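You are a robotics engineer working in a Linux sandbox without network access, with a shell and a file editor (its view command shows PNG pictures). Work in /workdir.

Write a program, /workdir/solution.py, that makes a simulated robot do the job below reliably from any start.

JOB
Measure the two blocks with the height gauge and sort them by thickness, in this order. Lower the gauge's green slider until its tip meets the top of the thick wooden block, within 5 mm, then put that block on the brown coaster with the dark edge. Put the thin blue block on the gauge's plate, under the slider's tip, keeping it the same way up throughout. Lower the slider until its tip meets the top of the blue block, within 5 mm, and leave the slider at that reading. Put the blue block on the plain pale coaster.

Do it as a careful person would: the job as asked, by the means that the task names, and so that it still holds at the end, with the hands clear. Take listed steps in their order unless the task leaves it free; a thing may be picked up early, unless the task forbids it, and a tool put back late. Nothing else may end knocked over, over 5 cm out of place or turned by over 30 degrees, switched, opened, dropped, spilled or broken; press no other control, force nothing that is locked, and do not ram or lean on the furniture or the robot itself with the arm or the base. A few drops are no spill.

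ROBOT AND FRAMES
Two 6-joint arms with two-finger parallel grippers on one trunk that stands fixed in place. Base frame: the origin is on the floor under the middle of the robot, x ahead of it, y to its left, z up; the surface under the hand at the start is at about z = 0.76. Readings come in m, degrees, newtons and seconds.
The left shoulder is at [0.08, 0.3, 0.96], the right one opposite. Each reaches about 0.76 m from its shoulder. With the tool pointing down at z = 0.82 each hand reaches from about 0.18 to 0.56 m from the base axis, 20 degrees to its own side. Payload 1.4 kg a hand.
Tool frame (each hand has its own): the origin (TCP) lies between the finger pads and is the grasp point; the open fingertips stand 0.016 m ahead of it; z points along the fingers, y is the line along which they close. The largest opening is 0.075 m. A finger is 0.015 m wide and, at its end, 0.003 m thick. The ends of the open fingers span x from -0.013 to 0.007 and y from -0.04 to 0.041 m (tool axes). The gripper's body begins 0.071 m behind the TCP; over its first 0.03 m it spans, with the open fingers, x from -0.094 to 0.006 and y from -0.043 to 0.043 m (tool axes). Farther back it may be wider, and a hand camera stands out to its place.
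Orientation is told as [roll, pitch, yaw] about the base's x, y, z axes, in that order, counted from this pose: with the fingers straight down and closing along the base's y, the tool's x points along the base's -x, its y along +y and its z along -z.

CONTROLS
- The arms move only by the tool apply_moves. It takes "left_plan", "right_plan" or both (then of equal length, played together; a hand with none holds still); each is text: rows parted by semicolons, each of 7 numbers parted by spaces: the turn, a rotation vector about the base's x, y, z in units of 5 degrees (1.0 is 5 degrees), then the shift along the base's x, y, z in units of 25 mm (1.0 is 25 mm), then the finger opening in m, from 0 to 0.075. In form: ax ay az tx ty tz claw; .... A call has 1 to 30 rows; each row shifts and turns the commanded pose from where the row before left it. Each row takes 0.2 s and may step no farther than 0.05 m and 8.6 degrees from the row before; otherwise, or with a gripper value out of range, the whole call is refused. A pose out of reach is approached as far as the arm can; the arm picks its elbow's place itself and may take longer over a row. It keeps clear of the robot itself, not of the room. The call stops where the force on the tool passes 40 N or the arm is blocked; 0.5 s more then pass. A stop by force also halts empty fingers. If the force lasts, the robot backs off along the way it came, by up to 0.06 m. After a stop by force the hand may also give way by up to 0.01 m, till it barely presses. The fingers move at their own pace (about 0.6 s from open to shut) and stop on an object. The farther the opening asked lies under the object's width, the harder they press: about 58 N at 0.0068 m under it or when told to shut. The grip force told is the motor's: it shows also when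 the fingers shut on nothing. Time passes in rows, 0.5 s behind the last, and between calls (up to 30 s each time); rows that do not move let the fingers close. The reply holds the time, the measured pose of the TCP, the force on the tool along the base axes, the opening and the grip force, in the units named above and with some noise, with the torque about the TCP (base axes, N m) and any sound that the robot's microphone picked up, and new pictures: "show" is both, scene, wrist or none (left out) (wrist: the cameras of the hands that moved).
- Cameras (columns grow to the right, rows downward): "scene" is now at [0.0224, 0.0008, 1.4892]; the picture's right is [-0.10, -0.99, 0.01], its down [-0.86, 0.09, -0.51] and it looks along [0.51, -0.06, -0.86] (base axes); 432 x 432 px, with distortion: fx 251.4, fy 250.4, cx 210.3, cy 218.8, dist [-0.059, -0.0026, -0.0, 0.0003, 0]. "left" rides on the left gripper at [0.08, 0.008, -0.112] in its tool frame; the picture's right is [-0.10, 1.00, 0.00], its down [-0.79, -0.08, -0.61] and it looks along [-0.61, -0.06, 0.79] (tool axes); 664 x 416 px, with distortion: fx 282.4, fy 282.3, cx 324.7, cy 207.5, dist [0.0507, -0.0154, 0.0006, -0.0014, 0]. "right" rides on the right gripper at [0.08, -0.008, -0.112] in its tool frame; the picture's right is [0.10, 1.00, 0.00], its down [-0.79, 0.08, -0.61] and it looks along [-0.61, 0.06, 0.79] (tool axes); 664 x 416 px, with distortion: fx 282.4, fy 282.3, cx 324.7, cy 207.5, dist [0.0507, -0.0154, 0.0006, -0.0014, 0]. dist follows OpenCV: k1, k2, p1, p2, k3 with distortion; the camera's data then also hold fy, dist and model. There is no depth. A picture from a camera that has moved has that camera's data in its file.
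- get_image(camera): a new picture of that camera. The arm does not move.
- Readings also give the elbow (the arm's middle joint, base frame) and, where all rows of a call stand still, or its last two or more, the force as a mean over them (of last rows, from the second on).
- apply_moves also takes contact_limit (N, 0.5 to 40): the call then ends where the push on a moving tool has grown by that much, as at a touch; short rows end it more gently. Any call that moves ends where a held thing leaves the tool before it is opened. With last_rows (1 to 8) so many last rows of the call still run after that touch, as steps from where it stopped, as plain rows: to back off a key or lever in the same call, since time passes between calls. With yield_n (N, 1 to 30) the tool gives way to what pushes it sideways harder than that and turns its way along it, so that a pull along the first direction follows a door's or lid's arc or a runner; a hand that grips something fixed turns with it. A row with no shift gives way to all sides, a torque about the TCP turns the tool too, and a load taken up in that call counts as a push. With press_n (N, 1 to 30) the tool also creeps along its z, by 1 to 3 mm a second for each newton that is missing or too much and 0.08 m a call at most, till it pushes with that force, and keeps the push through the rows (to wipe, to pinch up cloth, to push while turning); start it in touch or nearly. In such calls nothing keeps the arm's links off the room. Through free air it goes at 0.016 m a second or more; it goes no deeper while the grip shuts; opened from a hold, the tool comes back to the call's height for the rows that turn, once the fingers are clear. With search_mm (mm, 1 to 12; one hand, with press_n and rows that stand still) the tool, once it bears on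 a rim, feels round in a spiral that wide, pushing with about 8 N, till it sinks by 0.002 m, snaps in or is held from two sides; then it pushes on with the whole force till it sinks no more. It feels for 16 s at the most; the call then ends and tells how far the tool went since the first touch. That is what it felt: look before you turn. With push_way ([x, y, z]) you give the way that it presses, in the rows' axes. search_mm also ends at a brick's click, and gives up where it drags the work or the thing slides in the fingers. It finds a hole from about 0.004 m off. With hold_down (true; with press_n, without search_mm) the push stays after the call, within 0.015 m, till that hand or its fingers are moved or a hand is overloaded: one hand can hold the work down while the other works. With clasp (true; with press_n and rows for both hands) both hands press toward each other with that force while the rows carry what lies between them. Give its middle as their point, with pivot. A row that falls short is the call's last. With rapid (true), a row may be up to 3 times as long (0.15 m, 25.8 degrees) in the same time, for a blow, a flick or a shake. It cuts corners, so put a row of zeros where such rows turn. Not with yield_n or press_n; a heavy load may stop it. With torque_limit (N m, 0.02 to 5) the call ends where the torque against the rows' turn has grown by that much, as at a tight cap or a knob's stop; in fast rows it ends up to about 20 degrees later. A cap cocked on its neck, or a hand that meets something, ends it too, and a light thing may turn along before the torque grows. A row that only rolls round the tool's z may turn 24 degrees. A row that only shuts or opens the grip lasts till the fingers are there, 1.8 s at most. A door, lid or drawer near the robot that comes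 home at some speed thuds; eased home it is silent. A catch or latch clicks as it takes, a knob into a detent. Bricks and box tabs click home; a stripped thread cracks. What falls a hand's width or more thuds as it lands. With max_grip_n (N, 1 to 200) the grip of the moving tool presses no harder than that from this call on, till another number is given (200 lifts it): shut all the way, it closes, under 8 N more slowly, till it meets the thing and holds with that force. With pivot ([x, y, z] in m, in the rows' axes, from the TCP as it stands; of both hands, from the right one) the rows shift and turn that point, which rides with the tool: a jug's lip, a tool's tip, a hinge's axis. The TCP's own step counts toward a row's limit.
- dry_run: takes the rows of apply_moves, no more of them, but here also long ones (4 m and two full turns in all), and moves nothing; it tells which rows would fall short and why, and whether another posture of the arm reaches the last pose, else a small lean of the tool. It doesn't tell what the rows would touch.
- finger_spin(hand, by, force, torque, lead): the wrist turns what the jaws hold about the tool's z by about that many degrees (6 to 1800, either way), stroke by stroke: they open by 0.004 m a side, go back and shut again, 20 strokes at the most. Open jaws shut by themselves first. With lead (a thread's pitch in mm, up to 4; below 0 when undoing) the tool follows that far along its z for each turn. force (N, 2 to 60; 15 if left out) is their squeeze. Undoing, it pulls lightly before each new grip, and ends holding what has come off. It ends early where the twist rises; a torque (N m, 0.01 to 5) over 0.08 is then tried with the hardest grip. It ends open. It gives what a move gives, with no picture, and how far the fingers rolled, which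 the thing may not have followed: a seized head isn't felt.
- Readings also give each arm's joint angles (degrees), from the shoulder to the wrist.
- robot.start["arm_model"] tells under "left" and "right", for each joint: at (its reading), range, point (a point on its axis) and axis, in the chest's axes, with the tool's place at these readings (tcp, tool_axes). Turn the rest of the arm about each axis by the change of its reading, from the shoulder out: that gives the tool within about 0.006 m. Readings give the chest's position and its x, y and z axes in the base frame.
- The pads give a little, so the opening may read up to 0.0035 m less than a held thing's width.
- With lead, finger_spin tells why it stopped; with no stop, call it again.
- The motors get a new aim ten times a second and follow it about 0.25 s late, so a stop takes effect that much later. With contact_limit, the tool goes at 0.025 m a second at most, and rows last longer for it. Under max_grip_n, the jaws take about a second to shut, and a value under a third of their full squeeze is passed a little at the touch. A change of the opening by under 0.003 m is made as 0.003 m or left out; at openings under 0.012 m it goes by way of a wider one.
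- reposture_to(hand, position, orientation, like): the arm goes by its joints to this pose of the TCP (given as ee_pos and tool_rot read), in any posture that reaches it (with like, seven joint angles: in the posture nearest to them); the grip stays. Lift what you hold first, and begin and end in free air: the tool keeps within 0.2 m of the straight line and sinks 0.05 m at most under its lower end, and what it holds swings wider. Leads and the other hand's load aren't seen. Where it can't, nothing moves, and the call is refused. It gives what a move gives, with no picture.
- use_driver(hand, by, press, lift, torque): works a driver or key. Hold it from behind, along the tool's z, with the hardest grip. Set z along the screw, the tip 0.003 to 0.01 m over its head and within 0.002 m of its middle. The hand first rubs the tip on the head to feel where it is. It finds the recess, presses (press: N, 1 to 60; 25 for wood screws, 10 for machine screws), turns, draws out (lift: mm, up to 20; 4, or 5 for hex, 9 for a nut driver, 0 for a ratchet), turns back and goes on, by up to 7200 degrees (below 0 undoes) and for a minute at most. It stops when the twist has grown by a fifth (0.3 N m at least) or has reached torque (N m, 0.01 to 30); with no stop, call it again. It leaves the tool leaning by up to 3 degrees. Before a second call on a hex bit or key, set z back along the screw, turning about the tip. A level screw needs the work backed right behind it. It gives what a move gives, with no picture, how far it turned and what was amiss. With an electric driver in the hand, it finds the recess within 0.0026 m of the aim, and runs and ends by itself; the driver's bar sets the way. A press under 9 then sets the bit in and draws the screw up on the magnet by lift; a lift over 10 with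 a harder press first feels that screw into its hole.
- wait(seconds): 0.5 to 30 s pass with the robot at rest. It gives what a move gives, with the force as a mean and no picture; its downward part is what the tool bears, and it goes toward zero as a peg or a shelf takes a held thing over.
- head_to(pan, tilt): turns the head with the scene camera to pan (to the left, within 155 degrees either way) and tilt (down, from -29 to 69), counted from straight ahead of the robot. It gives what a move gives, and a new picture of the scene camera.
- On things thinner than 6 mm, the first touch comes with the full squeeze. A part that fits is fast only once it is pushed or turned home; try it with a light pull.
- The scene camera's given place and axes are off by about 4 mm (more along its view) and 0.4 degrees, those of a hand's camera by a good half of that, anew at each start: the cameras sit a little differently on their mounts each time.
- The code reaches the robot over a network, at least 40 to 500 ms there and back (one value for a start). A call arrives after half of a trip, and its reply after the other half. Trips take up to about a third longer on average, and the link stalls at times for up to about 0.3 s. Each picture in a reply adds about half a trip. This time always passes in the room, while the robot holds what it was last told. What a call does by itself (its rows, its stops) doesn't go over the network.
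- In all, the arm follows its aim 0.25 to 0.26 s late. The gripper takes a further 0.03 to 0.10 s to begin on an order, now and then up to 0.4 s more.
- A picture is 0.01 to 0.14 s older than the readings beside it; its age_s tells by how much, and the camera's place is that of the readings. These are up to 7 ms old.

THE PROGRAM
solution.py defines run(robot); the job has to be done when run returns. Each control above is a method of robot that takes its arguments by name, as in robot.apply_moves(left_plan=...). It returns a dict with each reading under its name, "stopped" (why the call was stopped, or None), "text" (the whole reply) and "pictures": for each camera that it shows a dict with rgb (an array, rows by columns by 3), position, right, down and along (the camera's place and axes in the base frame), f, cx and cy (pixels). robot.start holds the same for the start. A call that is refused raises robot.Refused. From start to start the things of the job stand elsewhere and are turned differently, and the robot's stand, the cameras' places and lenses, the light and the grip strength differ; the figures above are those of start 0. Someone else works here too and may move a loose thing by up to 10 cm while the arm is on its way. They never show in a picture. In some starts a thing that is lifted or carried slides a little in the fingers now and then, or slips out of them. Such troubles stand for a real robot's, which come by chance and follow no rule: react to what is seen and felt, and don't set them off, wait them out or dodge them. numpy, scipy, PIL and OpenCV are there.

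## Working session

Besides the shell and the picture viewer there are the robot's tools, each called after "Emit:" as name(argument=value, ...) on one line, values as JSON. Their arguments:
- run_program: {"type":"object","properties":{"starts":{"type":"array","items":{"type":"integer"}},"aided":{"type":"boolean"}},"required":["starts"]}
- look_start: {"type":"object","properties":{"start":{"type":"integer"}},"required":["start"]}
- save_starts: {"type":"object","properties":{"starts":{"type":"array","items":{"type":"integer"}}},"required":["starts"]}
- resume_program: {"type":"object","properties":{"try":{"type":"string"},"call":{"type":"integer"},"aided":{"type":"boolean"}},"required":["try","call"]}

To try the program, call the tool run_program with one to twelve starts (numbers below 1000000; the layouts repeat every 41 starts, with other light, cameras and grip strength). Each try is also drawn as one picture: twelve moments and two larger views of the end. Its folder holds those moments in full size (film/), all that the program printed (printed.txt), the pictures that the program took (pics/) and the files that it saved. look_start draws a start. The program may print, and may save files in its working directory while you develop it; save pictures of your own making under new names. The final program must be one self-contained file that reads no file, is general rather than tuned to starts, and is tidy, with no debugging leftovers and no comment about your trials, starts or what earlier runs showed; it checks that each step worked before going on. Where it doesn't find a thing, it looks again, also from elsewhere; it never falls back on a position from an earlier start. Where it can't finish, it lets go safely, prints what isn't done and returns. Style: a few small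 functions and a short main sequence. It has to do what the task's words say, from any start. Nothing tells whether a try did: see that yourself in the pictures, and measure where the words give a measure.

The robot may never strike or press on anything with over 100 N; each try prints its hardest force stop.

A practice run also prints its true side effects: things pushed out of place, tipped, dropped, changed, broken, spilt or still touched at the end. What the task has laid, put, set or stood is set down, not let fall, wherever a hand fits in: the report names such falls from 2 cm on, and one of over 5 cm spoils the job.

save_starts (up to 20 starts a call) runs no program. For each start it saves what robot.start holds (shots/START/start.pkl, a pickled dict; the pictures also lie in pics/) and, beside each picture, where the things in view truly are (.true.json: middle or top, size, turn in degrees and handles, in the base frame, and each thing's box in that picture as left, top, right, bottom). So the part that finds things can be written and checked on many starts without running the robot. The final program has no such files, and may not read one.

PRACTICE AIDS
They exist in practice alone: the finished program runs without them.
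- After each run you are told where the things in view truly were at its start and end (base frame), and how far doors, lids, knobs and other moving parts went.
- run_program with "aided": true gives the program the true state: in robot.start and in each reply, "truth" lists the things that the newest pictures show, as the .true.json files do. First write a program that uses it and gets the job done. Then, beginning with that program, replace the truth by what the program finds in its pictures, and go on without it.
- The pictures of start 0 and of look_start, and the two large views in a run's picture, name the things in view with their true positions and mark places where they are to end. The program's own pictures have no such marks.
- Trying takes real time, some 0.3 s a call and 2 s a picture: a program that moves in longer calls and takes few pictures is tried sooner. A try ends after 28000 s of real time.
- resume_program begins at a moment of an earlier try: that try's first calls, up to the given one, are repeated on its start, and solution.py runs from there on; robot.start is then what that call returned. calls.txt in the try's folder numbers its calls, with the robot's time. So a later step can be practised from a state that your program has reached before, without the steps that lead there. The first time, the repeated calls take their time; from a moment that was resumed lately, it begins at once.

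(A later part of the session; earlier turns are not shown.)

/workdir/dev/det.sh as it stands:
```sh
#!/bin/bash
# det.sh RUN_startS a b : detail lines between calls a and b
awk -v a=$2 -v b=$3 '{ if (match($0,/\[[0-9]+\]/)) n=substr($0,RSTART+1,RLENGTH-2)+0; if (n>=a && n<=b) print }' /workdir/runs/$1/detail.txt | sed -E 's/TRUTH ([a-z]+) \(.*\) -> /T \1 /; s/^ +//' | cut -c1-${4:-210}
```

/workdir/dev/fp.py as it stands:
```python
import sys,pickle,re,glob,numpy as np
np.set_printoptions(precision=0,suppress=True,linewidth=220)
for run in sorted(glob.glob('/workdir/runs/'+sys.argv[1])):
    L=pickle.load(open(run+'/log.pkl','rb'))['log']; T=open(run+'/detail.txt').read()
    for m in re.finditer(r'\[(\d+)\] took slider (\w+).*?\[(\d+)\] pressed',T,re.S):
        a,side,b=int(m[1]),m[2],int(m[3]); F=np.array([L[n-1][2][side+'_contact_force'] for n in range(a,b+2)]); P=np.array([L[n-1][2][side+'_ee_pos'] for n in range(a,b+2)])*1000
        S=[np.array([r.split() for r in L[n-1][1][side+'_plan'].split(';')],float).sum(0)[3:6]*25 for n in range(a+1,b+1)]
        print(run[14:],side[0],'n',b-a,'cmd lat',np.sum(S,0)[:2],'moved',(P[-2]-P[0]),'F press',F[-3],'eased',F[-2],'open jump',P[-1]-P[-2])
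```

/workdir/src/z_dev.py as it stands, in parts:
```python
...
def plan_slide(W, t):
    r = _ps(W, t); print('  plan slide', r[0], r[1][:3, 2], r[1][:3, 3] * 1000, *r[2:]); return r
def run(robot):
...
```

Emit:
run_program(starts=[9,10,33,3,22,24,25,26], aided=true)

```text
start 9: the program ran to its end; ended at 467 s after 226 calls; force stops 0; side effects: none; picture: runs/014_start9/film.png
truly, at the start (base frame, m): gauge slider middle [0.721, -0.021, 0.926], slid to 0.0015 (shut 0.0, open 0.109); wood block middle [0.665, 0.042, 0.842], turned -135.0 degrees; coaster middle [0.59, -0.107, 0.765], turned -23.0 degrees; printed mounting block middle [0.467, -0.146, 0.768], turned 27.0 degrees; gauge plate top [0.668, 0.039, 0.795], turned -135.0 degrees; birch coaster blank middle [0.338, -0.223, 0.764], turned 37.0 degrees; dubbing pick middle [0.469, -0.442, 0.764], turned -140.0 degrees; blue block hole neck middle [0.467, -0.146, 0.771], slid to -0.0 (shut 0.0, open 0.005); whip finisher middle [0.58, -0.343, 0.764], turned -131.0 degrees; fly reel middle [0.423, -0.536, 0.783], turned -135.0 degrees; cork pad middle [0.608, -0.438, 0.766], turned -135.0 degrees; bead head hook middle [0.67, -0.224, 0.762], turned 135.0 degrees; gauge clear button middle [0.579, 0.058, 0.778], slid to -0.0 (shut 0.0, open 0.003); ultraviolet torch middle [0.718, -0.336, 0.773], turned -60.0 degrees; line wax tin middle [0.212, -0.566, 0.77], turned -135.0 degrees; line winder cradle middle [0.566, -0.594, 0.794], turned to 0.0 degrees (shut 0.0, open 360.0)
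truly, at the end (base frame, m): gauge slider middle [0.722, -0.021, 0.834], slid to 0.0931 (shut 0.0, open 0.109); wood block middle [0.595, -0.109, 0.817], turned -131.0 degrees; coaster middle [0.59, -0.107, 0.765], turned -23.0 degrees; printed mounting block middle [0.34, -0.227, 0.776], turned 31.0 degrees; gauge plate top [0.669, 0.039, 0.795], turned -135.0 degrees; birch coaster blank middle [0.338, -0.224, 0.764], turned 37.0 degrees; wax applicator middle [0.141, -0.481, 0.78], turned -135.0 degrees; line wax tin middle [0.212, -0.566, 0.77], turned -135.0 degrees; fly reel middle [0.331, -0.628, 0.783], turned -135.0 degrees; fly reel middle [0.423, -0.536, 0.783], turned -135.0 degrees; line winder zero button middle [0.414, -0.668, 0.792], slid to -0.0 (shut 0.0, open 0.003); line winder crank middle [0.459, -0.685, 0.854], turned to 0.0 degrees (shut 0.0, open 360.0); dubbing pick middle [0.469, -0.442, 0.764], turned -140.0 degrees; line winder cradle middle [0.566, -0.594, 0.794], turned to 0.0 degrees (shut 0.0, open 360.0); line winder supply spool middle [0.573, -0.672, 0.854], turned to 0.0 degrees (shut 0.0, open 360.0)
truly, parts that move: gauge slider slides from 0 (shut) to 109 (open) mm: 1.5 at the start, 1.5 to 94.2 on the way, 93.1 at the end; blue block hole neck slides from 0 (shut) to 5 (open) mm: -0 at the start, -0 to -0 on the way, 0 at the end; gauge clear button slides from 0 (shut) to 3 (open) mm: -0 at the start, -0 to -0 on the way, -0 at the end; line winder cradle turns from 0 (shut) to 360 (open) degrees: 0 at the start, 0 to 0 on the way, 0 at the end; line winder crank turns from 0 (shut) to 360 (open) degrees: 0 at the start, 0 to 0 on the way, 0 at the end; line winder supply spool turns from 0 (shut) to 360 (open) degrees: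 0 at the start, 0 to 0 on the way, 0 at the end; rotary vise crank turns from 0 (shut) to 360 (open) degrees: 0 at the start, 0 to 0 on the way, 0 at the end; rotary vise cam lever turns from 0 (shut) to 70 (open) degrees: 70 at the start, 70 to 70 on the way, 70 at the end
trying again: stopped in row 10 (left hand): the held thing left the tool; the commanded pose is now the measured one
MOVED blue by 93 mm at call 96
trying again: blue has moved
done
calls 226 sim time 466.5 cpu 78

start 10: the program ran to its end; ended at 395 s after 166 calls; force stops 0; side effects: none; picture: runs/014_start10/film.png
truly, at the start (base frame, m): gauge slider middle [0.579, -0.021, 0.926], slid to 0.0015 (shut 0.0, open 0.109); wood block middle [0.523, 0.042, 0.842], turned -135.0 degrees; coaster middle [0.461, -0.1, 0.765], turned 43.0 degrees; printed mounting block middle [0.35, -0.043, 0.768], turned 80.0 degrees; gauge plate top [0.527, 0.039, 0.795], turned -135.0 degrees; birch coaster blank middle [0.363, -0.249, 0.764], turned -54.0 degrees; whip finisher middle [0.438, -0.343, 0.764], turned -131.0 degrees; resin head fly middle [0.454, -0.428, 0.775], turned -135.0 degrees; dubbing pick middle [0.328, -0.442, 0.764], turned -140.0 degrees; bead head hook middle [0.528, -0.224, 0.762], turned 135.0 degrees; cork pad middle [0.467, -0.438, 0.766], turned -135.0 degrees; resin head fly middle [0.474, -0.448, 0.775], turned -135.0 degrees; ultraviolet torch switch middle [0.575, -0.337, 0.792], turned to -18.0 degrees (shut -18.0, open 18.0); ultraviolet torch middle [0.576, -0.336, 0.773], turned -60.0 degrees; gauge clear button middle [0.437, 0.058, 0.778], slid to -0.0 (shut 0.0, open 0.003); hook hone middle [0.58, -0.509, 0.768], turned -55.0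 degrees
truly, at the end (base frame, m): gauge slider middle [0.579, -0.021, 0.834], slid to 0.0931 (shut 0.0, open 0.109); wood block middle [0.468, -0.096, 0.817], turned -133.0 degrees; coaster middle [0.462, -0.1, 0.765], turned 43.0 degrees; printed mounting block middle [0.363, -0.253, 0.776], turned 119.0 degrees; gauge plate top [0.527, 0.039, 0.795], turned -135.0 degrees; birch coaster blank middle [0.363, -0.249, 0.764], turned -54.0 degrees; fly reel middle [0.281, -0.536, 0.783], turned -135.0 degrees; line winder crank middle [0.317, -0.685, 0.854], turned to 0.0 degrees (shut 0.0, open 360.0); fly reel middle [0.19, -0.628, 0.783], turned -135.0 degrees; line winder zero button middle [0.272, -0.668, 0.792], slid to -0.0 (shut 0.0, open 0.003); dubbing pick middle [0.328, -0.442, 0.764], turned -140.0 degrees; line winder supply spool middle [0.431, -0.672, 0.854], turned to 0.0 degrees (shut 0.0, open 360.0); line winder cradle middle [0.424, -0.594, 0.794], turned to 0.0 degrees (shut 0.0, open 360.0); resin head fly middle [0.454, -0.428, 0.775], turned -135.0 degrees; resin head fly middle [0.474, -0.448, 0.775], turned -135.0 degrees; cork pad middle [0.467, -0.438, 0.766], turned -135.0 degrees
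truly, parts that move: gauge slider slides from 0 (shut) to 109 (open) mm: 1.5 at the start, 1.4 to 94.2 on the way, 93.1 at the end; ultraviolet torch switch turns from -18 (shut) to 18 (open) degrees: -18 at the start, -18 to -18 on the way, -18 at the end; gauge clear button slides from 0 (shut) to 3 (open) mm: -0 at the start, -0 to -0 on the way, -0 at the end; line winder cradle turns from 0 (shut) to 360 (open) degrees: 0 at the start, 0 to 0 on the way, 0 at the end; line winder crank turns from 0 (shut) to 360 (open) degrees: 0 at the start, 0 to 0 on the way, 0 at the end; line winder supply spool turns from 0 (shut) to 360 (open) degrees: 0 at the start, 0 to 0 on the way, 0 at the end; rotary vise crank turns from 0 (shut) to 360 (open) degrees: 0 at the start, 0 to 0 on the way, 0 at the end; rotary vise cam lever turns from 0 (shut) to 70 (open) degrees: 70 at the start, 70 to 70 on the way, 70 at the end
done
calls 166 sim time 395.1 cpu 57

start 33: the program ran to its end; ended at 361 s after 166 calls; force stops 0; side effects: none; picture: runs/014_start33/film.png
truly, at the start (base frame, m): gauge slider middle [0.615, -0.056, 0.926], slid to 0.0015 (shut 0.0, open 0.109); wood block middle [0.559, 0.007, 0.842], turned -135.0 degrees; coaster middle [0.494, -0.156, 0.765], turned -40.0 degrees; printed mounting block middle [0.371, -0.191, 0.768], turned 142.0 degrees; gauge plate top [0.562, 0.004, 0.795], turned -135.0 degrees; birch coaster blank middle [0.332, -0.306, 0.764], turned 79.0 degrees; whip finisher middle [0.474, -0.378, 0.764], turned -131.0 degrees; blue block hole neck middle [0.371, -0.191, 0.771], slid to -0.0 (shut 0.0, open 0.005); dubbing pick middle [0.363, -0.477, 0.764], turned -140.0 degrees; bead head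 hook middle [0.564, -0.259, 0.762], turned 135.0 degrees; resin head fly middle [0.489, -0.463, 0.775], turned -135.0 degrees; cork pad middle [0.502, -0.474, 0.766], turned -135.0 degrees; resin head fly middle [0.509, -0.483, 0.775], turned -135.0 degrees; ultraviolet torch switch middle [0.61, -0.372, 0.792], turned to -18.0 degrees (shut -18.0, open 18.0); ultraviolet torch middle [0.612, -0.371, 0.773], turned -60.0 degrees; bead head hook middle [0.606, -0.217, 0.762], turned 135.0 degrees
truly, at the end (base frame, m): gauge slider middle [0.615, -0.056, 0.834], slid to 0.0931 (shut 0.0, open 0.109); wood block middle [0.501, -0.154, 0.817], turned -150.0 degrees; coaster middle [0.494, -0.155, 0.765], turned -40.0 degrees; printed mounting block middle [0.337, -0.31, 0.776], turned 105.0 degrees; gauge plate top [0.562, 0.004, 0.795], turned -135.0 degrees; birch coaster blank middle [0.332, -0.306, 0.764], turned 79.0 degrees; fly reel middle [0.317, -0.571, 0.783], turned -135.0 degrees; fly reel middle [0.225, -0.663, 0.783], turned -135.0 degrees; dubbing pick middle [0.363, -0.477, 0.764], turned -140.0 degrees; line winder crank middle [0.353, -0.72, 0.854], turned to 0.0 degrees (shut 0.0, open 360.0); line winder zero button middle [0.308, -0.704, 0.792], slid to -0.0 (shut 0.0, open 0.003); line winder cradle middle [0.46, -0.629, 0.794], turned to 0.0 degrees (shut 0.0, open 360.0); line winder supply spool middle [0.467, -0.707, 0.854], turned to 0.0 degrees (shut 0.0, open 360.0); resin head fly middle [0.489, -0.463, 0.775], turned -135.0 degrees; resin head fly middle [0.509, -0.483, 0.775], turned -135.0 degrees; cork pad middle [0.502, -0.474, 0.766], turned -135.0 degrees
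truly, parts that move: gauge slider slides from 0 (shut) to 109 (open) mm: 1.5 at the start, 1.5 to 94.2 on the way, 93.1 at the end; blue block hole neck slides from 0 (shut) to 5 (open) mm: -0 at the start, -0 to -0 on the way, 0 at the end; ultraviolet torch switch turns from -18 (shut) to 18 (open) degrees: -18 at the start, -18 to -18 on the way, -18 at the end; line winder crank turns from 0 (shut) to 360 (open) degrees: 0 at the start, 0 to 0 on the way, 0 at the end; line winder cradle turns from 0 (shut) to 360 (open) degrees: 0 at the start, 0 to 0 on the way, 0 at the end; line winder supply spool turns from 0 (shut) to 360 (open) degrees: 0 at the start, 0 to 0 on the way, 0 at the end; gauge clear button slides from 0 (shut) to 3 (open) mm: -0 at the start, -0 to -0 on the way, -0 at the end; rotary vise crank turns from 0 (shut) to 360 (open) degrees: 0 at the start, 0 to 0 on the way, 0 at the end
done
calls 166 sim time 360.9 cpu 57

start 3: the program ran to its end; ended at 322 s after 164 calls; force stops 0; side effects: none; picture: runs/014_start3/film.png
truly, at the start (base frame, m): gauge slider middle [0.65, -0.021, 0.926], slid to 0.0015 (shut 0.0, open 0.109); wood block middle [0.594, 0.042, 0.842], turned -135.0 degrees; coaster middle [0.523, -0.128, 0.765], turned -59.0 degrees; printed mounting block middle [0.427, -0.035, 0.768], turned -142.0 degrees; gauge plate top [0.598, 0.039, 0.795], turned -135.0 degrees; birch coaster blank middle [0.339, -0.165, 0.764], turned -71.0 degrees; whip finisher middle [0.509, -0.343, 0.764], turned -131.0 degrees; dubbing pick middle [0.399, -0.442, 0.764], turned -140.0 degrees; resin head fly middle [0.525, -0.428, 0.775], turned -135.0 degrees; cork pad middle [0.537, -0.438, 0.766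], turned -135.0 degrees; resin head fly middle [0.544, -0.448, 0.775], turned -135.0 degrees; bead head hook middle [0.599, -0.224, 0.762], turned 135.0 degrees; fly reel middle [0.352, -0.536, 0.783], turned -135.0 degrees; ultraviolet torch switch middle [0.645, -0.337, 0.792], turned to -18.0 degrees (shut -18.0, open 18.0); ultraviolet torch middle [0.647, -0.336, 0.773], turned -60.0 degrees; blue block hole neck middle [0.427, -0.035, 0.771], slid to -0.0 (shut 0.0, open 0.005)
truly, at the end (base frame, m): gauge slider middle [0.65, -0.021, 0.834], slid to 0.0931 (shut 0.0, open 0.109); wood block middle [0.531, -0.125, 0.817], turned -150.0 degrees; coaster middle [0.523, -0.128, 0.765], turned -59.0 degrees; printed mounting block middle [0.34, -0.168, 0.776], turned -151.0 degrees; gauge plate top [0.598, 0.039, 0.795], turned -135.0 degrees; birch coaster blank middle [0.339, -0.165, 0.764], turned -71.0 degrees; line wax tin middle [0.141, -0.566, 0.77], turned -135.0 degrees; fly reel middle [0.26, -0.628, 0.783], turned -135.0 degrees; fly reel middle [0.352, -0.536, 0.783], turned -135.0 degrees; line winder crank middle [0.388, -0.685, 0.854], turned to 0.0 degrees (shut 0.0, open 360.0); line winder zero button middle [0.343, -0.668, 0.792], slid to -0.0 (shut 0.0, open 0.003); dubbing pick middle [0.399, -0.442, 0.764], turned -140.0 degrees; line winder supply spool middle [0.502, -0.672, 0.854], turned to 0.0 degrees (shut 0.0, open 360.0); line winder cradle middle [0.495, -0.594, 0.794], turned to 0.0 degrees (shut 0.0, open 360.0); resin head fly middle [0.525, -0.428, 0.775], turned -135.0 degrees; resin head fly middle [0.544, -0.448, 0.775], turned -135.0 degrees
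truly, parts that move: gauge slider slides from 0 (shut) to 109 (open) mm: 1.5 at the start, 1.5 to 94.2 on the way, 93.1 at the end; ultraviolet torch switch turns from -18 (shut) to 18 (open) degrees: -18 at the start, -18 to -18 on the way, -18 at the end; blue block hole neck slides from 0 (shut) to 5 (open) mm: -0 at the start, -0 to -0 on the way, 0 at the end; line winder cradle turns from 0 (shut) to 360 (open) degrees: 0 at the start, 0 to 0 on the way, 0 at the end; line winder crank turns from 0 (shut) to 360 (open) degrees: 0 at the start, 0 to 0 on the way, 0 at the end; line winder supply spool turns from 0 (shut) to 360 (open) degrees: 0 at the start, 0 to 0 on the way, 0 at the end; gauge clear button slides from 0 (shut) to 3 (open) mm: -0 at the start, -0 to -0 on the way, -0 at the end; rotary vise crank turns from 0 (shut) to 360 (open) degrees: 0 at the start, 0 to 0 on the way, 0 at the end
done
calls 164 sim time 321.9 cpu 58

start 22: the program ran to its end; ended at 345 s after 165 calls; force stops 0; side effects: none; picture: runs/014_start22/film.png
truly, at the start (base frame, m): gauge slider middle [0.615, 0.014, 0.926], slid to 0.0015 (shut 0.0, open 0.109); wood block middle [0.559, 0.078, 0.842], turned -135.0 degrees; coaster middle [0.42, -0.229, 0.765], turned 11.0 degrees; printed mounting block middle [0.425, -0.04, 0.768], turned 130.0 degrees; birch coaster blank middle [0.316, -0.111, 0.764], turned 176.0 degrees; dubbing pick middle [0.363, -0.406, 0.764], turned -140.0 degrees; fly reel middle [0.317, -0.501, 0.783], turned -135.0 degrees; whip finisher middle [0.474, -0.308, 0.764], turned -131.0 degrees; resin head fly middle [0.489, -0.393, 0.775], turned -135.0 degrees; cork pad middle [0.502, -0.403, 0.766],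 turned -135.0 degrees; resin head fly middle [0.509, -0.412, 0.775], turned -135.0 degrees; fly reel middle [0.225, -0.593, 0.783], turned -135.0 degrees; gauge clear button middle [0.473, 0.093, 0.778], slid to -0.0 (shut 0.0, open 0.003); line winder cradle middle [0.459, -0.559, 0.794], turned to 0.0 degrees (shut 0.0, open 360.0); bead head hook middle [0.564, -0.189, 0.762], turned 135.0 degrees; line winder crank middle [0.352, -0.65, 0.854], turned to 0.0 degrees (shut 0.0, open 360.0)
truly, at the end (base frame, m): gauge slider middle [0.615, 0.014, 0.834], slid to 0.0929 (shut 0.0, open 0.109); wood block middle [0.427, -0.226, 0.817], turned -135.0 degrees; coaster middle [0.42, -0.229, 0.765], turned 10.0 degrees; printed mounting block middle [0.322, -0.112, 0.776], turned 106.0 degrees; gauge plate top [0.562, 0.074, 0.795], turned -135.0 degrees; birch coaster blank middle [0.316, -0.111, 0.764], turned 177.0 degrees; fly reel middle [0.225, -0.593, 0.783], turned -135.0 degrees; line wax tin middle [0.106, -0.53, 0.77], turned -135.0 degrees; fly reel middle [0.317, -0.501, 0.783], turned -135.0 degrees; line winder crank middle [0.352, -0.65, 0.854], turned to 0.0 degrees (shut 0.0, open 360.0); line winder zero button middle [0.307, -0.633, 0.792], slid to -0.0 (shut 0.0, open 0.003); wax applicator middle [0.034, -0.445, 0.782], turned -137.0 degrees; dubbing pick middle [0.363, -0.406, 0.764], turned -140.0 degrees; line winder supply spool middle [0.467, -0.636, 0.854], turned to 0.0 degrees (shut 0.0, open 360.0); line winder cradle middle [0.459, -0.559, 0.794], turned to 0.0 degrees (shut 0.0, open 360.0); resin head fly middle [0.489, -0.393, 0.775], turned -135.0 degrees
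truly, parts that move: gauge slider slides from 0 (shut) to 109 (open) mm: 1.5 at the start, 1.5 to 94.1 on the way, 92.9 at the end; gauge clear button slides from 0 (shut) to 3 (open) mm: -0 at the start, -0 to -0 on the way, -0 at the end; line winder cradle turns from 0 (shut) to 360 (open) degrees: 0 at the start, 0 to 0 on the way, 0 at the end; line winder crank turns from 0 (shut) to 360 (open) degrees: 0 at the start, 0 to 0 on the way, 0 at the end; ultraviolet torch switch turns from -18 (shut) to 18 (open) degrees: -18 at the start, -18 to -18 on the way, -18 at the end; line winder supply spool turns from 0 (shut) to 360 (open) degrees: 0 at the start, 0 to 0 on the way, 0 at the end; rotary vise cam lever turns from 0 (shut) to 70 (open) degrees: 70 at the start, 70 to 70 on the way, 70 at the end; rotary vise crank turns from 0 (shut) to 360 (open) degrees: 0 at the start, 0 to 0 on the way, 0 at the end
done
calls 165 sim time 345.4 cpu 57

start 24: the program ran to its end; ended at 322 s after 163 calls; force stops 0; side effects: none; picture: runs/014_start24/film.png
truly, at the start (base frame, m): gauge slider middle [0.579, -0.021, 0.926], slid to 0.0015 (shut 0.0, open 0.109); wood block middle [0.523, 0.042, 0.842], turned -135.0 degrees; coaster middle [0.46, -0.163, 0.765], turned -135.0 degrees; printed mounting block middle [0.372, -0.037, 0.768], turned -58.0 degrees; gauge plate top [0.527, 0.039, 0.795], turned -135.0 degrees; birch coaster blank middle [0.323, -0.131, 0.764], turned -124.0 degrees; whip finisher middle [0.438, -0.343, 0.764], turned -131.0 degrees; resin head fly middle [0.454, -0.428, 0.775], turned -135.0 degrees; dubbing pick middle [0.328, -0.442, 0.764], turned -140.0 degrees; bead head hook middle [0.528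, -0.224, 0.762], turned 135.0 degrees; cork pad middle [0.467, -0.438, 0.766], turned -135.0 degrees; resin head fly middle [0.474, -0.448, 0.775], turned -135.0 degrees; ultraviolet torch switch middle [0.575, -0.337, 0.792], turned to -18.0 degrees (shut -18.0, open 18.0); ultraviolet torch middle [0.576, -0.336, 0.773], turned -60.0 degrees; gauge clear button middle [0.437, 0.058, 0.778], slid to -0.0 (shut 0.0, open 0.003); fly reel middle [0.281, -0.536, 0.783], turned -135.0 degrees
truly, at the end (base frame, m): gauge slider middle [0.58, -0.021, 0.834], slid to 0.093 (shut 0.0, open 0.109); wood block middle [0.467, -0.161, 0.817], turned -135.0 degrees; coaster middle [0.46, -0.163, 0.765], turned -135.0 degrees; printed mounting block middle [0.324, -0.132, 0.776], turned -60.0 degrees; gauge plate top [0.527, 0.039, 0.795], turned -135.0 degrees; birch coaster blank middle [0.323, -0.131, 0.764], turned -123.0 degrees; fly reel middle [0.281, -0.536, 0.783], turned -135.0 degrees; line winder crank middle [0.317, -0.685, 0.854], turned to 0.0 degrees (shut 0.0, open 360.0); fly reel middle [0.19, -0.628, 0.783], turned -135.0 degrees; line winder zero button middle [0.272, -0.668, 0.792], slid to -0.0 (shut 0.0, open 0.003); dubbing pick middle [0.328, -0.442, 0.764], turned -140.0 degrees; line winder cradle middle [0.424, -0.594, 0.794], turned to 0.0 degrees (shut 0.0, open 360.0); line winder supply spool middle [0.431, -0.672, 0.854], turned to 0.0 degrees (shut 0.0, open 360.0); resin head fly middle [0.454, -0.428, 0.775], turned -135.0 degrees; resin head fly middle [0.474, -0.448, 0.775], turned -135.0 degrees; cork pad middle [0.467, -0.438, 0.766], turned -135.0 degrees
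truly, parts that move: gauge slider slides from 0 (shut) to 109 (open) mm: 1.5 at the start, 1.5 to 94.1 on the way, 93 at the end; ultraviolet torch switch turns from -18 (shut) to 18 (open) degrees: -18 at the start, -18 to -18 on the way, -18 at the end; gauge clear button slides from 0 (shut) to 3 (open) mm: -0 at the start, -0 to -0 on the way, -0 at the end; blue block hole neck slides from 0 (shut) to 5 (open) mm: -0 at the start, -0 to -0 on the way, 0 at the end; line winder cradle turns from 0 (shut) to 360 (open) degrees: 0 at the start, 0 to 0 on the way, 0 at the end; line winder crank turns from 0 (shut) to 360 (open) degrees: 0 at the start, 0 to 0 on the way, 0 at the end; line winder zero button slides from 0 (shut) to 3 (open) mm: -0 at the start, -0 to -0 on the way, -0 at the end; line winder supply spool turns from 0 (shut) to 360 (open) degrees: 0 at the start, 0 to 0 on the way, 0 at the end
done
calls 163 sim time 321.8 cpu 58

start 25: the program ran to its end; ended at 354 s after 169 calls; force stops 0; side effects: none; picture: runs/014_start25/film.png
truly, at the start (base frame, m): gauge slider middle [0.579, -0.092, 0.926], slid to 0.0015 (shut 0.0, open 0.109); wood block middle [0.523, -0.028, 0.842], turned -135.0 degrees; coaster middle [0.446, -0.23, 0.765], turned -33.0 degrees; printed mounting block middle [0.362, -0.168, 0.768], turned -132.0 degrees; gauge plate top [0.527, -0.032, 0.795], turned -135.0 degrees; birch coaster blank middle [0.247, -0.3, 0.764], turned 133.0 degrees; whip finisher middle [0.438, -0.414, 0.764], turned -131.0 degrees; bead head hook middle [0.528, -0.295, 0.762], turned 135.0 degrees; blue block hole neck middle [0.362, -0.168, 0.771], slid to -0.0 (shut 0.0, open 0.005); bead head hook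 middle [0.571, -0.252, 0.762], turned 135.0 degrees; resin head fly middle [0.454, -0.499, 0.775], turned -135.0 degrees; dubbing pick middle [0.328, -0.512, 0.764], turned -140.0 degrees; ultraviolet torch middle [0.576, -0.407, 0.773], turned -60.0 degrees; cork pad middle [0.467, -0.509, 0.766], turned -135.0 degrees; resin head fly middle [0.474, -0.518, 0.775], turned -135.0 degrees; bead head hook middle [0.613, -0.21, 0.762], turned 135.0 degrees
truly, at the end (base frame, m): gauge slider middle [0.579, -0.092, 0.834], slid to 0.0929 (shut 0.0, open 0.109); wood block middle [0.453, -0.229, 0.817], turned -136.0 degrees; coaster middle [0.447, -0.229, 0.765], turned -33.0 degrees; printed mounting block middle [0.248, -0.303, 0.776], turned -179.0 degrees; gauge plate top [0.527, -0.032, 0.795], turned -135.0 degrees; birch coaster blank middle [0.247, -0.3, 0.764], turned 133.0 degrees; fly reel middle [0.281, -0.607, 0.783], turned -135.0 degrees; dubbing pick middle [0.328, -0.512, 0.764], turned -140.0 degrees; fly reel middle [0.19, -0.699, 0.783], turned -135.0 degrees; line winder crank middle [0.317, -0.756, 0.854], turned to 0.0 degrees (shut 0.0, open 360.0); line winder zero button middle [0.272, -0.739, 0.792], slid to -0.0 (shut 0.0, open 0.003); resin head fly middle [0.454, -0.499, 0.775], turned -135.0 degrees; line winder cradle middle [0.424, -0.665, 0.794], turned to 0.0 degrees (shut 0.0, open 360.0); resin head fly middle [0.474, -0.518, 0.775], turned -135.0 degrees; cork pad middle [0.467, -0.509, 0.766], turned -135.0 degrees; line winder supply spool middle [0.431, -0.742, 0.854], turned to 0.0 degrees (shut 0.0, open 360.0)
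truly, parts that move: gauge slider slides from 0 (shut) to 109 (open) mm: 1.5 at the start, 1.5 to 94.2 on the way, 92.9 at the end; blue block hole neck slides from 0 (shut) to 5 (open) mm: -0 at the start, -0 to -0 on the way, 0 at the end; line winder crank turns from 0 (shut) to 360 (open) degrees: 0 at the start, 0 to 0 on the way, 0 at the end; line winder cradle turns from 0 (shut) to 360 (open) degrees: 0 at the start, 0 to 0 on the way, 0 at the end; line winder supply spool turns from 0 (shut) to 360 (open) degrees: 0 at the start, 0 to 0 on the way, 0 at the end; gauge clear button slides from 0 (shut) to 3 (open) mm: -0 at the start, -0 to -0 on the way, -0 at the end; rotary vise crank turns from 0 (shut) to 360 (open) degrees: 0 at the start, 0 to 0 on the way, 0 at the end; rotary vise cam lever turns from 0 (shut) to 70 (open) degrees: 70 at the start, 70 to 70 on the way, 70 at the end
MOVED blue by 67 mm at call 73
done
calls 169 sim time 353.9 cpu 61

start 26: the program ran to its end; ended at 348 s after 166 calls; force stops 0; side effects: none; picture: runs/014_start26/film.png
truly, at the start (base frame, m): gauge slider middle [0.615, -0.056, 0.926], slid to 0.0015 (shut 0.0, open 0.109); wood block middle [0.559, 0.007, 0.842], turned -135.0 degrees; coaster middle [0.452, -0.278, 0.765], turned -106.0 degrees; printed mounting block middle [0.412, -0.095, 0.768], turned 115.0 degrees; gauge plate top [0.562, 0.004, 0.795], turned -135.0 degrees; birch coaster blank middle [0.315, -0.204, 0.764], turned 55.0 degrees; whip finisher middle [0.474, -0.378, 0.764], turned -131.0 degrees; dubbing pick middle [0.363, -0.477, 0.764], turned -140.0 degrees; bead head hook middle [0.564, -0.259, 0.762], turned 135.0 degrees; resin head fly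 middle [0.489, -0.463, 0.775], turned -135.0 degrees; cork pad middle [0.502, -0.474, 0.766], turned -135.0 degrees; blue block hole neck middle [0.412, -0.095, 0.771], slid to -0.0 (shut 0.0, open 0.005); resin head fly middle [0.509, -0.483, 0.775], turned -135.0 degrees; ultraviolet torch switch middle [0.61, -0.372, 0.792], turned to -18.0 degrees (shut -18.0, open 18.0); bead head hook middle [0.606, -0.217, 0.762], turned 135.0 degrees; ultraviolet torch middle [0.612, -0.371, 0.773], turned -60.0 degrees
truly, at the end (base frame, m): gauge slider middle [0.615, -0.056, 0.833], slid to 0.0937 (shut 0.0, open 0.109); wood block middle [0.461, -0.275, 0.817], turned -150.0 degrees; coaster middle [0.452, -0.278, 0.765], turned -106.0 degrees; printed mounting block middle [0.317, -0.205, 0.776], turned 104.0 degrees; gauge plate top [0.562, 0.003, 0.795], turned -135.0 degrees; birch coaster blank middle [0.315, -0.204, 0.764], turned 56.0 degrees; fly reel middle [0.317, -0.571, 0.783], turned -135.0 degrees; fly reel middle [0.225, -0.663, 0.783], turned -135.0 degrees; line winder crank middle [0.353, -0.72, 0.854], turned to 0.0 degrees (shut 0.0, open 360.0); dubbing pick middle [0.363, -0.477, 0.764], turned -140.0 degrees; line winder zero button middle [0.308, -0.704, 0.792], slid to -0.0 (shut 0.0, open 0.003); line winder cradle middle [0.46, -0.629, 0.794], turned to 0.0 degrees (shut 0.0, open 360.0); line winder supply spool middle [0.467, -0.707, 0.854], turned to 0.0 degrees (shut 0.0, open 360.0); resin head fly middle [0.489, -0.463, 0.775], turned -135.0 degrees; resin head fly middle [0.509, -0.483, 0.775], turned -135.0 degrees; cork pad middle [0.502, -0.474, 0.766], turned -135.0 degrees
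truly, parts that move: gauge slider slides from 0 (shut) to 109 (open) mm: 1.5 at the start, 1.2 to 94.2 on the way, 93.7 at the end; blue block hole neck slides from 0 (shut) to 5 (open) mm: -0 at the start, -0 to -0 on the way, 0 at the end; ultraviolet torch switch turns from -18 (shut) to 18 (open) degrees: -18 at the start, -18 to -18 on the way, -18 at the end; line winder cradle turns from 0 (shut) to 360 (open) degrees: 0 at the start, 0 to 0 on the way, 0 at the end; line winder crank turns from 0 (shut) to 360 (open) degrees: 0 at the start, 0 to 0 on the way, 0 at the end; line winder supply spool turns from 0 (shut) to 360 (open) degrees: 0 at the start, 0 to 0 on the way, 0 at the end; gauge clear button slides from 0 (shut) to 3 (open) mm: -0 at the start, -0 to -0 on the way, -0 at the end; rotary vise crank turns from 0 (shut) to 360 (open) degrees: 0 at the start, 0 to 0 on the way, 0 at the end
done
calls 166 sim time 348.0 cpu 59
```

```bash
cd /workdir; dev/det.sh 014_start9 66 160 150 | grep -v -E "^ga\(|go off" | head -80; dev/det.sh 014_start25 70 80 150 | grep -v -E "^ga\(|go off"; for r in runs/014*; do echo $r $(grep "plan slide" $r/detail.txt | head -2| sed 's/plan slide//; s/  */ /g' | cut -c1-50) $(grep -o "took slider.* off" $r/detail.txt | cut -d' ' -f5) $(grep -o "TRUTH reading.*" $r/detail.txt | cut -d' ' -f3); done; python dev/fp.py '014*'
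```

```text
[66] travel right to [ 200. -500. 1020.] off [0.9 0.2 0.6] [ 0.3 -0.2  0.9]
[67] t=134 survey ga(673 48 760 -45) wo(595 -99 770 45) bl(474 -140 760 -57) br(594 -98 760 -43) pa(343 -216 760 -45) rd 96.2 | ga 0.69/0.81 sl 0.71/0
[68] t=138 survey ga(672 47 760 -44) wo(595 -99 770 45) bl(474 -140 760 -58) br(594 -98 760 -43) pa(343 -216 760 -45) rd 96.2 | ga 0.69/0.81 sl 0.71/0
plan carry blue left tilt 48 [-23.2  -0.   20.7] None
[69] travel left to [574.  145.7 966.8] off [-2.   0.6  3.4] [0.2 0.  1. ]
[70] look left ('gauge', 'slider') -> True corr [-0.1 11.7 -5.2] [0.2 2.5 2. ] | ga 0.70/0.72 sl 0.74/0.88 bl 0.76/1.00 br 0.73/0.46 pa 0.00/0.00 wo 0
[72] travel left to [434.7 -78.8 824.1] off [ 1.6 -1.4  3.5] [-0.2  0.3 -0.7]
[73] look left ('blue',) -> True corr [ 2.9 -0.9 -0.6] [ 0.9  0.4 -0.6] | ga 0.17/0.13 sl 0.32/0.10 bl 0.77/1.00 br 0.64/0.49 pa 0.91/1.00 wo 0.76/0.6
[76] look left ('blue',) -> True corr [-2.2 -0.8 -0.1] [0.2 0.  0.2] | ga 0.10/0.05 sl 0.00/0.00 bl 0.76/1.00 br 0.63/0.52 pa 0.90/1.00 wo 0.79/0.70
[81] took blue left width 41.0 off [ 1.2 -1.3  1.6] [-0.1 -0.2  0.2]
T blue (0.465, -0.143, 0.766, 27.0, 1)
T blue (0.466, -0.144, 0.771, 27.0, 1)
[85] look left () -> True corr [-0.3  0.2 -1.1] [0.2 0.1 0.3] | ga 0.00/0.00 sl 0.00/0.00 br 0.65/0.52 pa 0.85/0.73 wo 0.77/0.57 bl 0.00/0.00
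[85] lifted width 41.0
T blue (0.458, -0.087, 0.76, 60.0, 0)
[86] travel TROUBLE stopped in row 10 (left hand): the held thing left the tool; the commanded pose is now the measured one
[86] deliver TROUBLE stopped in row 10 (left hand): the held thing left the tool; the commanded pose is now the measured one
trying again: stopped in row 10 (left hand): the held thing left the tool; the commanded pose is now the measured one
[91] travel left to [ 200.  500. 1020.] off [0.6 2.9 0.3] [-0.2  0.  -0.5]
[92] t=188 survey ga(672 47 760 -44) wo(597 -99 770 46) bl(463 -80 760 -28) br(593 -98 760 -44) pa(343 -216 760 -44) rd 95.9 | ga 0.70/0.80 sl 0.70/0.
plan carry blue left tilt 48 [-23.2   0.   20.7] None
[94] travel left to [399.4 -47.2 824.1] off [-1.9  2.6  4. ] [0.  0.2 0.2]
[95] look left ('blue',) -> True corr [ 2.7 -1.5  0. ] [-0.8 -0.1 -0.1] | ga 0.58/0.45 sl 0.26/0.12 br 0.69/0.44 pa 0.80/0.56 wo 0.71/0.66 bl 0.79/1.0
MOVED blue by 93 mm at call 96
T blue (0.491, -0.174, 0.76, 60.0, 0)
[97] look left ('blue',) -> True corr [-1.4 -1.5 -0.2] [-0.2  0.1 -0.4] | ga 0.53/0.45 sl 0.37/0.25 br 0.61/0.39 pa 0.76/0.52 wo 0.70/0.61 bl 0.64/0.6
[97] take TROUBLE blue has moved
trying again: blue has moved
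[98] travel left to [ 200.  500. 1020.] off [ 2.2 -3.3 -5.7] [-0.4  0.  -0. ]
[99] t=213 survey ga(672 47 760 -44) wo(596 -99 770 45) bl(497 -166 760 -39) br(594 -98 760 -43) pa(343 -216 760 -44) rd 96.1 | ga 0.70/0.81 sl 0.71/0
plan carry blue left tilt 48 [-23.2   0.   20.7] None
[102] travel left to [ 441.  -121.6  824.1] off [-1.2  3.8  6.6] [ 0.1 -0.1 -0.3]
[103] look left ('blue',) -> True corr [ 1.3  1.3 -0.3] [ 0.3 -0.  -0.1] | ga 0.56/0.46 sl 0.54/0.58 br 0.62/0.49 pa 0.78/0.50 wo 0.68/0.59 bl 0.66/1.
[105] look left ('blue',) -> True corr [-0.   0.   0.3] [-0.1  0.1 -0.1] | ga 0.51/0.44 sl 0.51/0.55 br 0.62/0.50 pa 0.70/0.38 wo 0.71/0.53 bl 0.77/1.
[109] took blue left width 41.0 off [-0.5  0.2 -0.1] [-0.1  0.5 -0.2]
T blue (0.488, -0.173, 0.766, 63.0, 1)
T blue (0.489, -0.175, 0.772, 63.0, 1)
[113] look left () -> True corr [-4.2 -2.  -0.7] [-0.1 -0.1 -0.3] | ga 0.45/0.36 sl 0.53/0.57 br 0.61/0.57 pa 0.51/0.21 wo 0.81/0.66 bl 0.00/0.00
[113] lifted width 41.0
T blue (0.678, 0.033, 0.831, 63.0, 2)
[114] travel left to [649.8  59.7 830.6] off [ 2.6 -4.1 18.5] [-1.7 -1.2  0.4]
[115] look left ('gauge',) -> True corr [2.4 1.  3. ] [0.4 0.  0.1] | ga 0.57/0.41 sl 0.48/0.54 br 0.36/0.20 pa 0.00/0.00 wo 0.79/0.60 bl 0.00/0.00
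T blue (0.673, 0.035, 0.813, 62.0, 0)
T blue (0.673, 0.035, 0.807, 62.0, 0)
T blue (0.672, 0.037, 0.797, 62.0, 0)
T blue (0.676, 0.035, 0.795, 62.0, 1)
[124] pressed True at [654.7  57.6 816.3]
[129] delivered ga(672 47 760 -44) wo(597 -100 770 47) bl(671 48 795 -29) br(593 -100 760 -43) pa(340 -217 760 -44) rd 97.5
[130] travel left to [ 200.  500. 1020.] off [ 1.  -0.1  4.1] [ 0.4 -0.5 -0.9]
[131] t=274 survey ga(672 47 760 -44) wo(596 -99 770 45) bl(683 43 795 -33) br(593 -98 760 -43) pa(343 -216 760 -44) rd 97.5 | ga 0.69/0.80 sl 0.70/0.
plan carry blue left tilt 63 [-20.1  -0.   18.4] None
[133] travel left to [616.9  84.9 842.9] off [-3.   3.3  3.2] [0.  0.3 1.2]
[134] look left ('blue',) -> True corr [1.3 4.1 1. ] [-0.   0.1 -0.2] | ga 0.59/0.69 sl 0.57/0.83 br 0.44/0.24 pa 0.00/0.00 wo 0.71/0.76 bl 0.48/1.00
[136] look left ('blue',) -> True corr [ 0.9 -1.8  0.2] [ 0.1 -0.   0.1] | ga 0.56/0.64 sl 0.52/0.83 br 0.39/0.14 pa 0.00/0.00 wo 0.76/0.57 bl 0.56/1.
T blue (0.682, 0.027, 0.795, 48.0, 0)
[140] took blue left width 41.0 off [0.8 0.6 0.4] [ 0.1  0.1 -0.1]
T blue (0.676, 0.028, 0.797, 48.0, 2)
T blue (0.679, 0.027, 0.804, 48.0, 1)
[144] look left () -> True corr [ 0.1 -0.7 -1.3] [-0.1 -0.1 -0.1] | ga 0.44/0.55 sl 0.44/0.57 br 0.00/0.00 pa 0.00/0.00 wo 0.68/0.46 bl 0.00/0.00
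[144] lifted width 41.0
T blue (0.674, 0.038, 0.828, 60.0, 2)
[145] travel left to [653.7  58.9 828.8] off [ 4.1 -0.2 17.1] [ 0.2 -1.8 -0.4]
[146] look left ('gauge',) -> True corr [-1.2  1.   1.8] [-0.1 -0.2  0.2] | ga 0.57/0.51 sl 0.48/0.60 br 0.04/0.04 pa 0.00/0.00 wo 0.72/0.46 bl 0.00/0
T blue (0.672, 0.039, 0.814, 60.0, 1)
T blue (0.67, 0.039, 0.807, 60.0, 0)
T blue (0.671, 0.038, 0.8, 61.0, 0)
T blue (0.672, 0.036, 0.796, 60.0, 0)
T blue (0.676, 0.035, 0.795, 60.0, 2)
TRUTH reading 95.7
[154] pressed True at [657.8  57.1 814.3]
[158] delivered ga(672 47 760 -44) wo(597 -101 770 47) bl(671 48 795 -29) br(593 -98 760 -43) pa(343 -216 760 -44) rd 98.3
[159] travel left to [ 200.  500. 1020.] off [2.9 2.3 4.9] [ 0.7 -0.5 -0.8]
[160] t=325 survey ga(672 47 760 -44) wo(597 -99 770 47) bl(679 43 795 -33) br(594 -98 760 -43) pa(343 -215 760 -44) rd 98.3 | ga 0.69/0.80 sl 0.69/0.
plan slide left [ 0.9  0.  -0.4] [30.  0. 25.]
[70] travel left to [425.9  70.6 966.6] off [-2.3  3.5  1. ] [0.1 0.5 0.7]
[71] look left ('gauge', 'slider') -> True corr [-6.4 17.8 -5.6] [0.5 3.4 2.1] | ga 0.71/0.76 sl 0.73/0.91 bl 0.77/1.00 br 0.70/0.49 pa 0.63/0.27 wo 0
MOVED blue by 67 mm at call 73
T blue (0.397, -0.111, 0.76, -132.0, 0)
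[73] travel left to [ 311.5 -118.4  824.1] off [0.8 0.3 1.7] [ 0.5  0.2 -0.9]
[74] look left ('blue',) -> True corr [-2.4  0.  -3.5] [ 0.5  0.3 -0. ] | ga 0.56/0.65 sl 0.52/0.57 bl 0.72/1.00 br 0.74/0.44 pa 0.90/1.00 wo 0.70/0.6
[75] travel left to [343.7 -63.2 824.1] off [-0.1 -6.3  3.3] [-1.  -0.9  0.3]
[76] look left ('blue',) -> True corr [-1.6 -0.9  1.3] [ 0.1  0.  -0.2] | ga 0.49/0.44 sl 0.32/0.15 bl 0.73/1.00 br 0.72/0.49 pa 0.80/0.58 wo 0.77/0.7
[78] look left ('blue',) -> True corr [-0.3 -0.7  0. ] [-0.3 -0.1  0. ] | ga 0.47/0.36 sl 0.33/0.19 bl 0.64/1.00 br 0.56/0.28 pa 0.74/0.52 wo 0.79/0.5
runs/014_start10 right [-0.1 0.9 -0.5] [ 95. -50.9 25.5] left [ 0.7 0. -0.7] [30. 0. 25.] 19.0 11.4 108.5 103.1 98.2 95.0 97.5 21.2 16.3 15.8 16.2 16.9
runs/014_start22 right [-0.1 1. -0.2] [ 95. -51.7 25.5] left [ 0.8 0.3 -0.5] [ 95. -46.1 25.5] 19.2 18.1 108.5 107.0 97.5 95.0 97.5 96.5 97.8 20.8 16.6 15.9 17.1
runs/014_start24 right [-0.1 0.9 -0.5] [ 95. -50.9 25.5] left [ 0.7 0. -0.7] [ 95. -44. 25.5] 19.2 18.0 108.5 101.7 95.9 95.0 97.3 78.9 22.1 17.4 15.9 17.1
runs/014_start25 right [-0.1 0.9 -0.5] [ 95. -50.9 25.5] left [ 0.9 0. -0.5] [30. 0. 25.] 19.2 11.5 108.5 103.3 97.6 95.0 97.9 97.4 96.7 89.7 87.4 86.3 18.0 15.9 17.2
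runs/014_start26 right [-0.1 0.9 -0.5] [ 95. -50.9 25.5] left [ 0.9 0. -0.5] [ 95. -44. 25.5] 19.1 18.5 108.5 103.5 99.6 95.0 97.5 17.8 15.9 16.4
runs/014_start3 right [-0.1 1. -0.2] [ 95. -51.7 25.5] left [ 0.9 0. -0.5] [30. 0. 25.] 19.2 11.5 108.5 107.1 97.2 95.0 97.4 20.0 15.9 17.0
runs/014_start33 right [-0.1 0.9 -0.5] [ 95. -50.9 25.5] left [ 0.9 0. -0.5] [30. 0. 25.] 19.2 11.1 108.5 103.6 98.8 95.0 97.1 18.7 15.9 16.9
runs/014_start9 right [ 0.1 1. -0.2] [ 95. -51.7 25.5] left [ 0.9 0. -0.4] [30. 0. 25.] 19.2 11.5 108.5 100.7 95.0 96.1 95.7 17.6 15.9 17.0
014_start10 r n 8 cmd lat [-0. -0.] moved [  0.   1. -14.] F press [-8. -6. 10.] eased [-6. -3.  2.] open jump [-0.  3. -3.]
014_start10 l n 7 cmd lat [-1.  1.] moved [  0.  -0. -82.] F press [-2.  3. 11.] eased [-5.  3.  4.] open jump [ 1. -0.  0.]
014_start22 r n 7 cmd lat [ 1. -1.] moved [  0.   1. -12.] F press [-13.  -7.   9.] eased [-8. -7.  3.] open jump [ 0. -0. -2.]
014_start22 l n 7 cmd lat [1. 0.] moved [  0.  -1. -82.] F press [-15.   7.  10.] eased [-7.  1.  3.] open jump [-0.  0.  0.]
014_start24 r n 7 cmd lat [ 0. -0.] moved [ -0.   0. -14.] F press [-8. -4.  9.] eased [-6. -3.  0.] open jump [ 0. -0.  0.]
014_start24 l n 7 cmd lat [ 1. -0.] moved [  0.  -0. -63.] F press [-9.  7. 11.] eased [-1.  0.  3.] open jump [ 0. -0. -2.]
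014_start25 r n 8 cmd lat [ 0. -0.] moved [  0.   0. -14.] F press [-7. -3. 11.] eased [-8. -2.  2.] open jump [ 0. -1.  1.]
014_start25 l n 7 cmd lat [1. 0.] moved [  0.  -1. -71.] F press [-8.  8. 13.] eased [-5.  5.  4.] open jump [ 1. -1.  1.]
014_start26 r n 8 cmd lat [-0. -1.] moved [  0.   0. -15.] F press [-5. -3.  8.] eased [-7. -2.  2.] open jump [ 0.  0. -3.]
014_start26 l n 7 cmd lat [0. 0.] moved [  2.   1. -83.] F press [-12.  10.  11.] eased [-8.  4.  5.] open jump [-1. -2. -0.]
014_start3 r n 7 cmd lat [-0. -0.] moved [  1.   0. -13.] F press [-10.  -3.   8.] eased [-4. -0.  2.] open jump [-0. -2. -5.]
014_start3 l n 7 cmd lat [0. 0.] moved [  0.  -0. -82.] F press [-9.  6. 11.] eased [-4.  3.  5.] open jump [0. 1. 1.]
014_start33 r n 8 cmd lat [-1.  1.] moved [  0.   0. -14.] F press [-9. -3. 11.] eased [-8. -3.  2.] open jump [ 0. -1. -8.]
014_start33 l n 7 cmd lat [ 1. -0.] moved [  0.  -0. -81.] F press [-12.   5.  14.] eased [-5.  3.  6.] open jump [ 2. -0. -2.]
014_start9 r n 7 cmd lat [-0.  0.] moved [  1.   1. -14.] F press [-12.  -5.   7.] eased [-8. -4.  2.] open jump [ 0. -1.  1.]
014_start9 l n 9 cmd lat [ 0. -0.] moved [  1.  -0. -82.] F press [-20.  10.  14.] eased [-9.  5.  8.] open jump [ 2. -2. -5.]
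```

```bash
cd /workdir; dev/det.sh 014_start24 86 116 150 | grep -v -E "^ga\(" | head -50; echo; dev/det.sh 014_start25 90 120 150 | grep -v -E "^ga\(" | head -50
```

```text
[86] look left ('gauge',) -> True corr [ 0.3 -3.8  1.9] [-0.7 -0.3 -0.5] | ga 0.56/0.41 sl 0.19/0.46 br 0.69/0.50 pa 0.00/0.00 wo 0.87/0.99 bl 0.00/0.
T blue (0.529, 0.038, 0.815, -46.0, 1)
[87] go off [ 0.6 -1.9  4.5] [-0.1 -0.7  0. ]
T blue (0.529, 0.039, 0.809, -45.0, 1)
T blue (0.53, 0.039, 0.805, -46.0, 1)
T blue (0.531, 0.04, 0.801, -45.0, 1)
T blue (0.53, 0.041, 0.795, -45.0, 0)
T blue (0.534, 0.038, 0.795, -46.0, 2)
[96] pressed True at [524.8  49.7 815.8]
[96] go off [0. 0. 0.] [0. 0. 0.]
[98] go off [-3.6 -0.7 -5.9] [0.8 1.3 0.1]
[99] go off [-0.8  1.6 -0.4] [0.4 0.1 0.2]
[100] go off [ 2.3 -1.2  1.8] [-0.4 -0.3 -0. ]
[100] delivered ga(534 39 760 -45) wo(473 -163 770 -136) bl(533 40 795 -45) br(465 -164 760 -45) pa(326 -131 760 -45) rd 99.4
[101] travel left to [ 200.  500. 1020.] off [-0.9  3.2 -0.5] [-0.4  0.  -0.2]
[102] t=188 survey ga(534 38 760 -45) wo(470 -163 770 -135) bl(540 37 795 -47) br(463 -164 760 -45) pa(326 -133 760 -45) rd 79.0 | ga 0.72/0.84 sl 0.7
plan slide left [ 0.7  0.  -0.7] [ 95.  -44.   25.5]
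[103] travel left to [436.1 136.9 958.2] off [-4.1  1.6  3.9] [-0.  -0.1  1.1]
[104] look left ('gauge', 'slider', 'blue') -> True corr [1.2 3.2 2.7] [ 0.1 -0.   0.1] | ga 0.70/0.72 sl 0.76/0.91 br 0.62/0.48 pa 0.89/0.69 wo 0.68/
[106] travel left to [538.4 -27.3 946. ] off [0.7 2.  2. ] [-0.2  0.6 -0.1]
[107] look left ('slider',) -> True corr [ 6.1 -2.2  0.2] [-0.1 -0.2  0.2] | ga 0.59/0.47 sl 0.64/0.85 br 0.20/0.07 pa 0.35/0.10 wo 0.44/0.38 bl 0.48/
[108] go off [-1.3 -0.2 -0.5] [ 0.4  0.2 -0.2]
[109] look left ('slider',) -> True corr [ 1.6 -1.7  0.8] [-0.2 -0.2 -0.2] | ga 0.52/0.44 sl 0.63/0.85 br 0.00/0.00 pa 0.25/0.06 wo 0.40/0.46 bl 0.49/
[110] go off [-2.1  1.3 -2.4] [ 0.4  0.1 -0.3]
[111] go off [ 2.5 -1.4  1.8] [-0.4 -0.2  0.1]
[112] go off [-0.5  0.3 -0.7] [0.  0.  0.1]
[113] took slider left width 18.0 off [-0.   0.   0.4] [-0.1 -0.   0.1]
TRUTH reading 22.1
TRUTH reading 17.4
TRUTH reading 15.9

[97] pressed True at [515.5 -17.9 816.7]
[97] go off [0. 0. 0.] [0. 0. 0.]
TRUTH reading 86.3
[100] go off [-0.5  1.6 -2.7] [0.4 0.3 0.2]
[101] go off [ 1.5 -0.3  1.3] [-0.  -0.3  0.4]
[102] go off [ 2.9 -1.   3.4] [-0.3 -0.7  0.2]
[102] delivered ga(524 -28 760 -45) wo(447 -226 770 -136) bl(523 -26 795 -45) br(440 -226 760 -46) pa(240 -295 760 -45) rd 99.6
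[103] travel left to [ 200.  500. 1020.] off [-1.5  0.2  1. ] [-0.5 -0.1 -1. ]
[104] t=209 survey ga(524 -28 760 -45) wo(445 -226 770 -135) bl(526 -29 795 -44) br(440 -226 760 -46) pa(241 -296 760 -46) rd 88.0 | ga 0.71/0.84 sl 0
plan slide left [ 0.9  0.  -0.5] [30.  0. 25.]
[105] travel left to [425.6  70.7 962.7] off [-2.8  4.1  1.7] [-0.3 -0.1  1.4]
[106] look left ('gauge', 'slider', 'blue') -> True corr [0.3 3.2 1.3] [ 0.1 -0.1  0.3] | ga 0.71/0.71 sl 0.78/0.93 br 0.68/0.49 pa 0.06/0.06 wo 0.71/
[108] travel left to [505.5  -9.  939.7] off [-0.1  0.3  1.5] [ 0.4 -0.3 -0.6]
[109] look left ('slider',) -> True corr [-0.1 -0.7 -0.5] [-0.2 -0.1 -0.2] | ga 0.56/0.47 sl 0.69/0.83 br 0.00/0.00 pa 0.00/0.00 wo 0.71/0.69 bl 0.00/
[110] go off [ 0.1 -0.4  0.7] [-0.3  0.1 -0.3]
[111] look left ('slider',) -> True corr [-0.1 -1.7  0.1] [ 0.1  0.1 -0.1] | ga 0.56/0.49 sl 0.73/0.81 br 0.00/0.00 pa 0.00/0.00 wo 0.72/0.59 bl 0.00/
[112] go off [0.4 1.6 0.2] [-0.1  0.1 -0.2]
[113] go off [ 0.7 -0.1 -0.1] [-0.  -0.1  0.1]
[114] go off [ 0.7 -0.6  1. ] [-0.2 -0.2  0. ]
[115] took slider left width 11.5 off [ 1.1 -0.3  1.2] [-0.1 -0.3  0.1]
TRUTH reading 18.0
TRUTH reading 15.9
```

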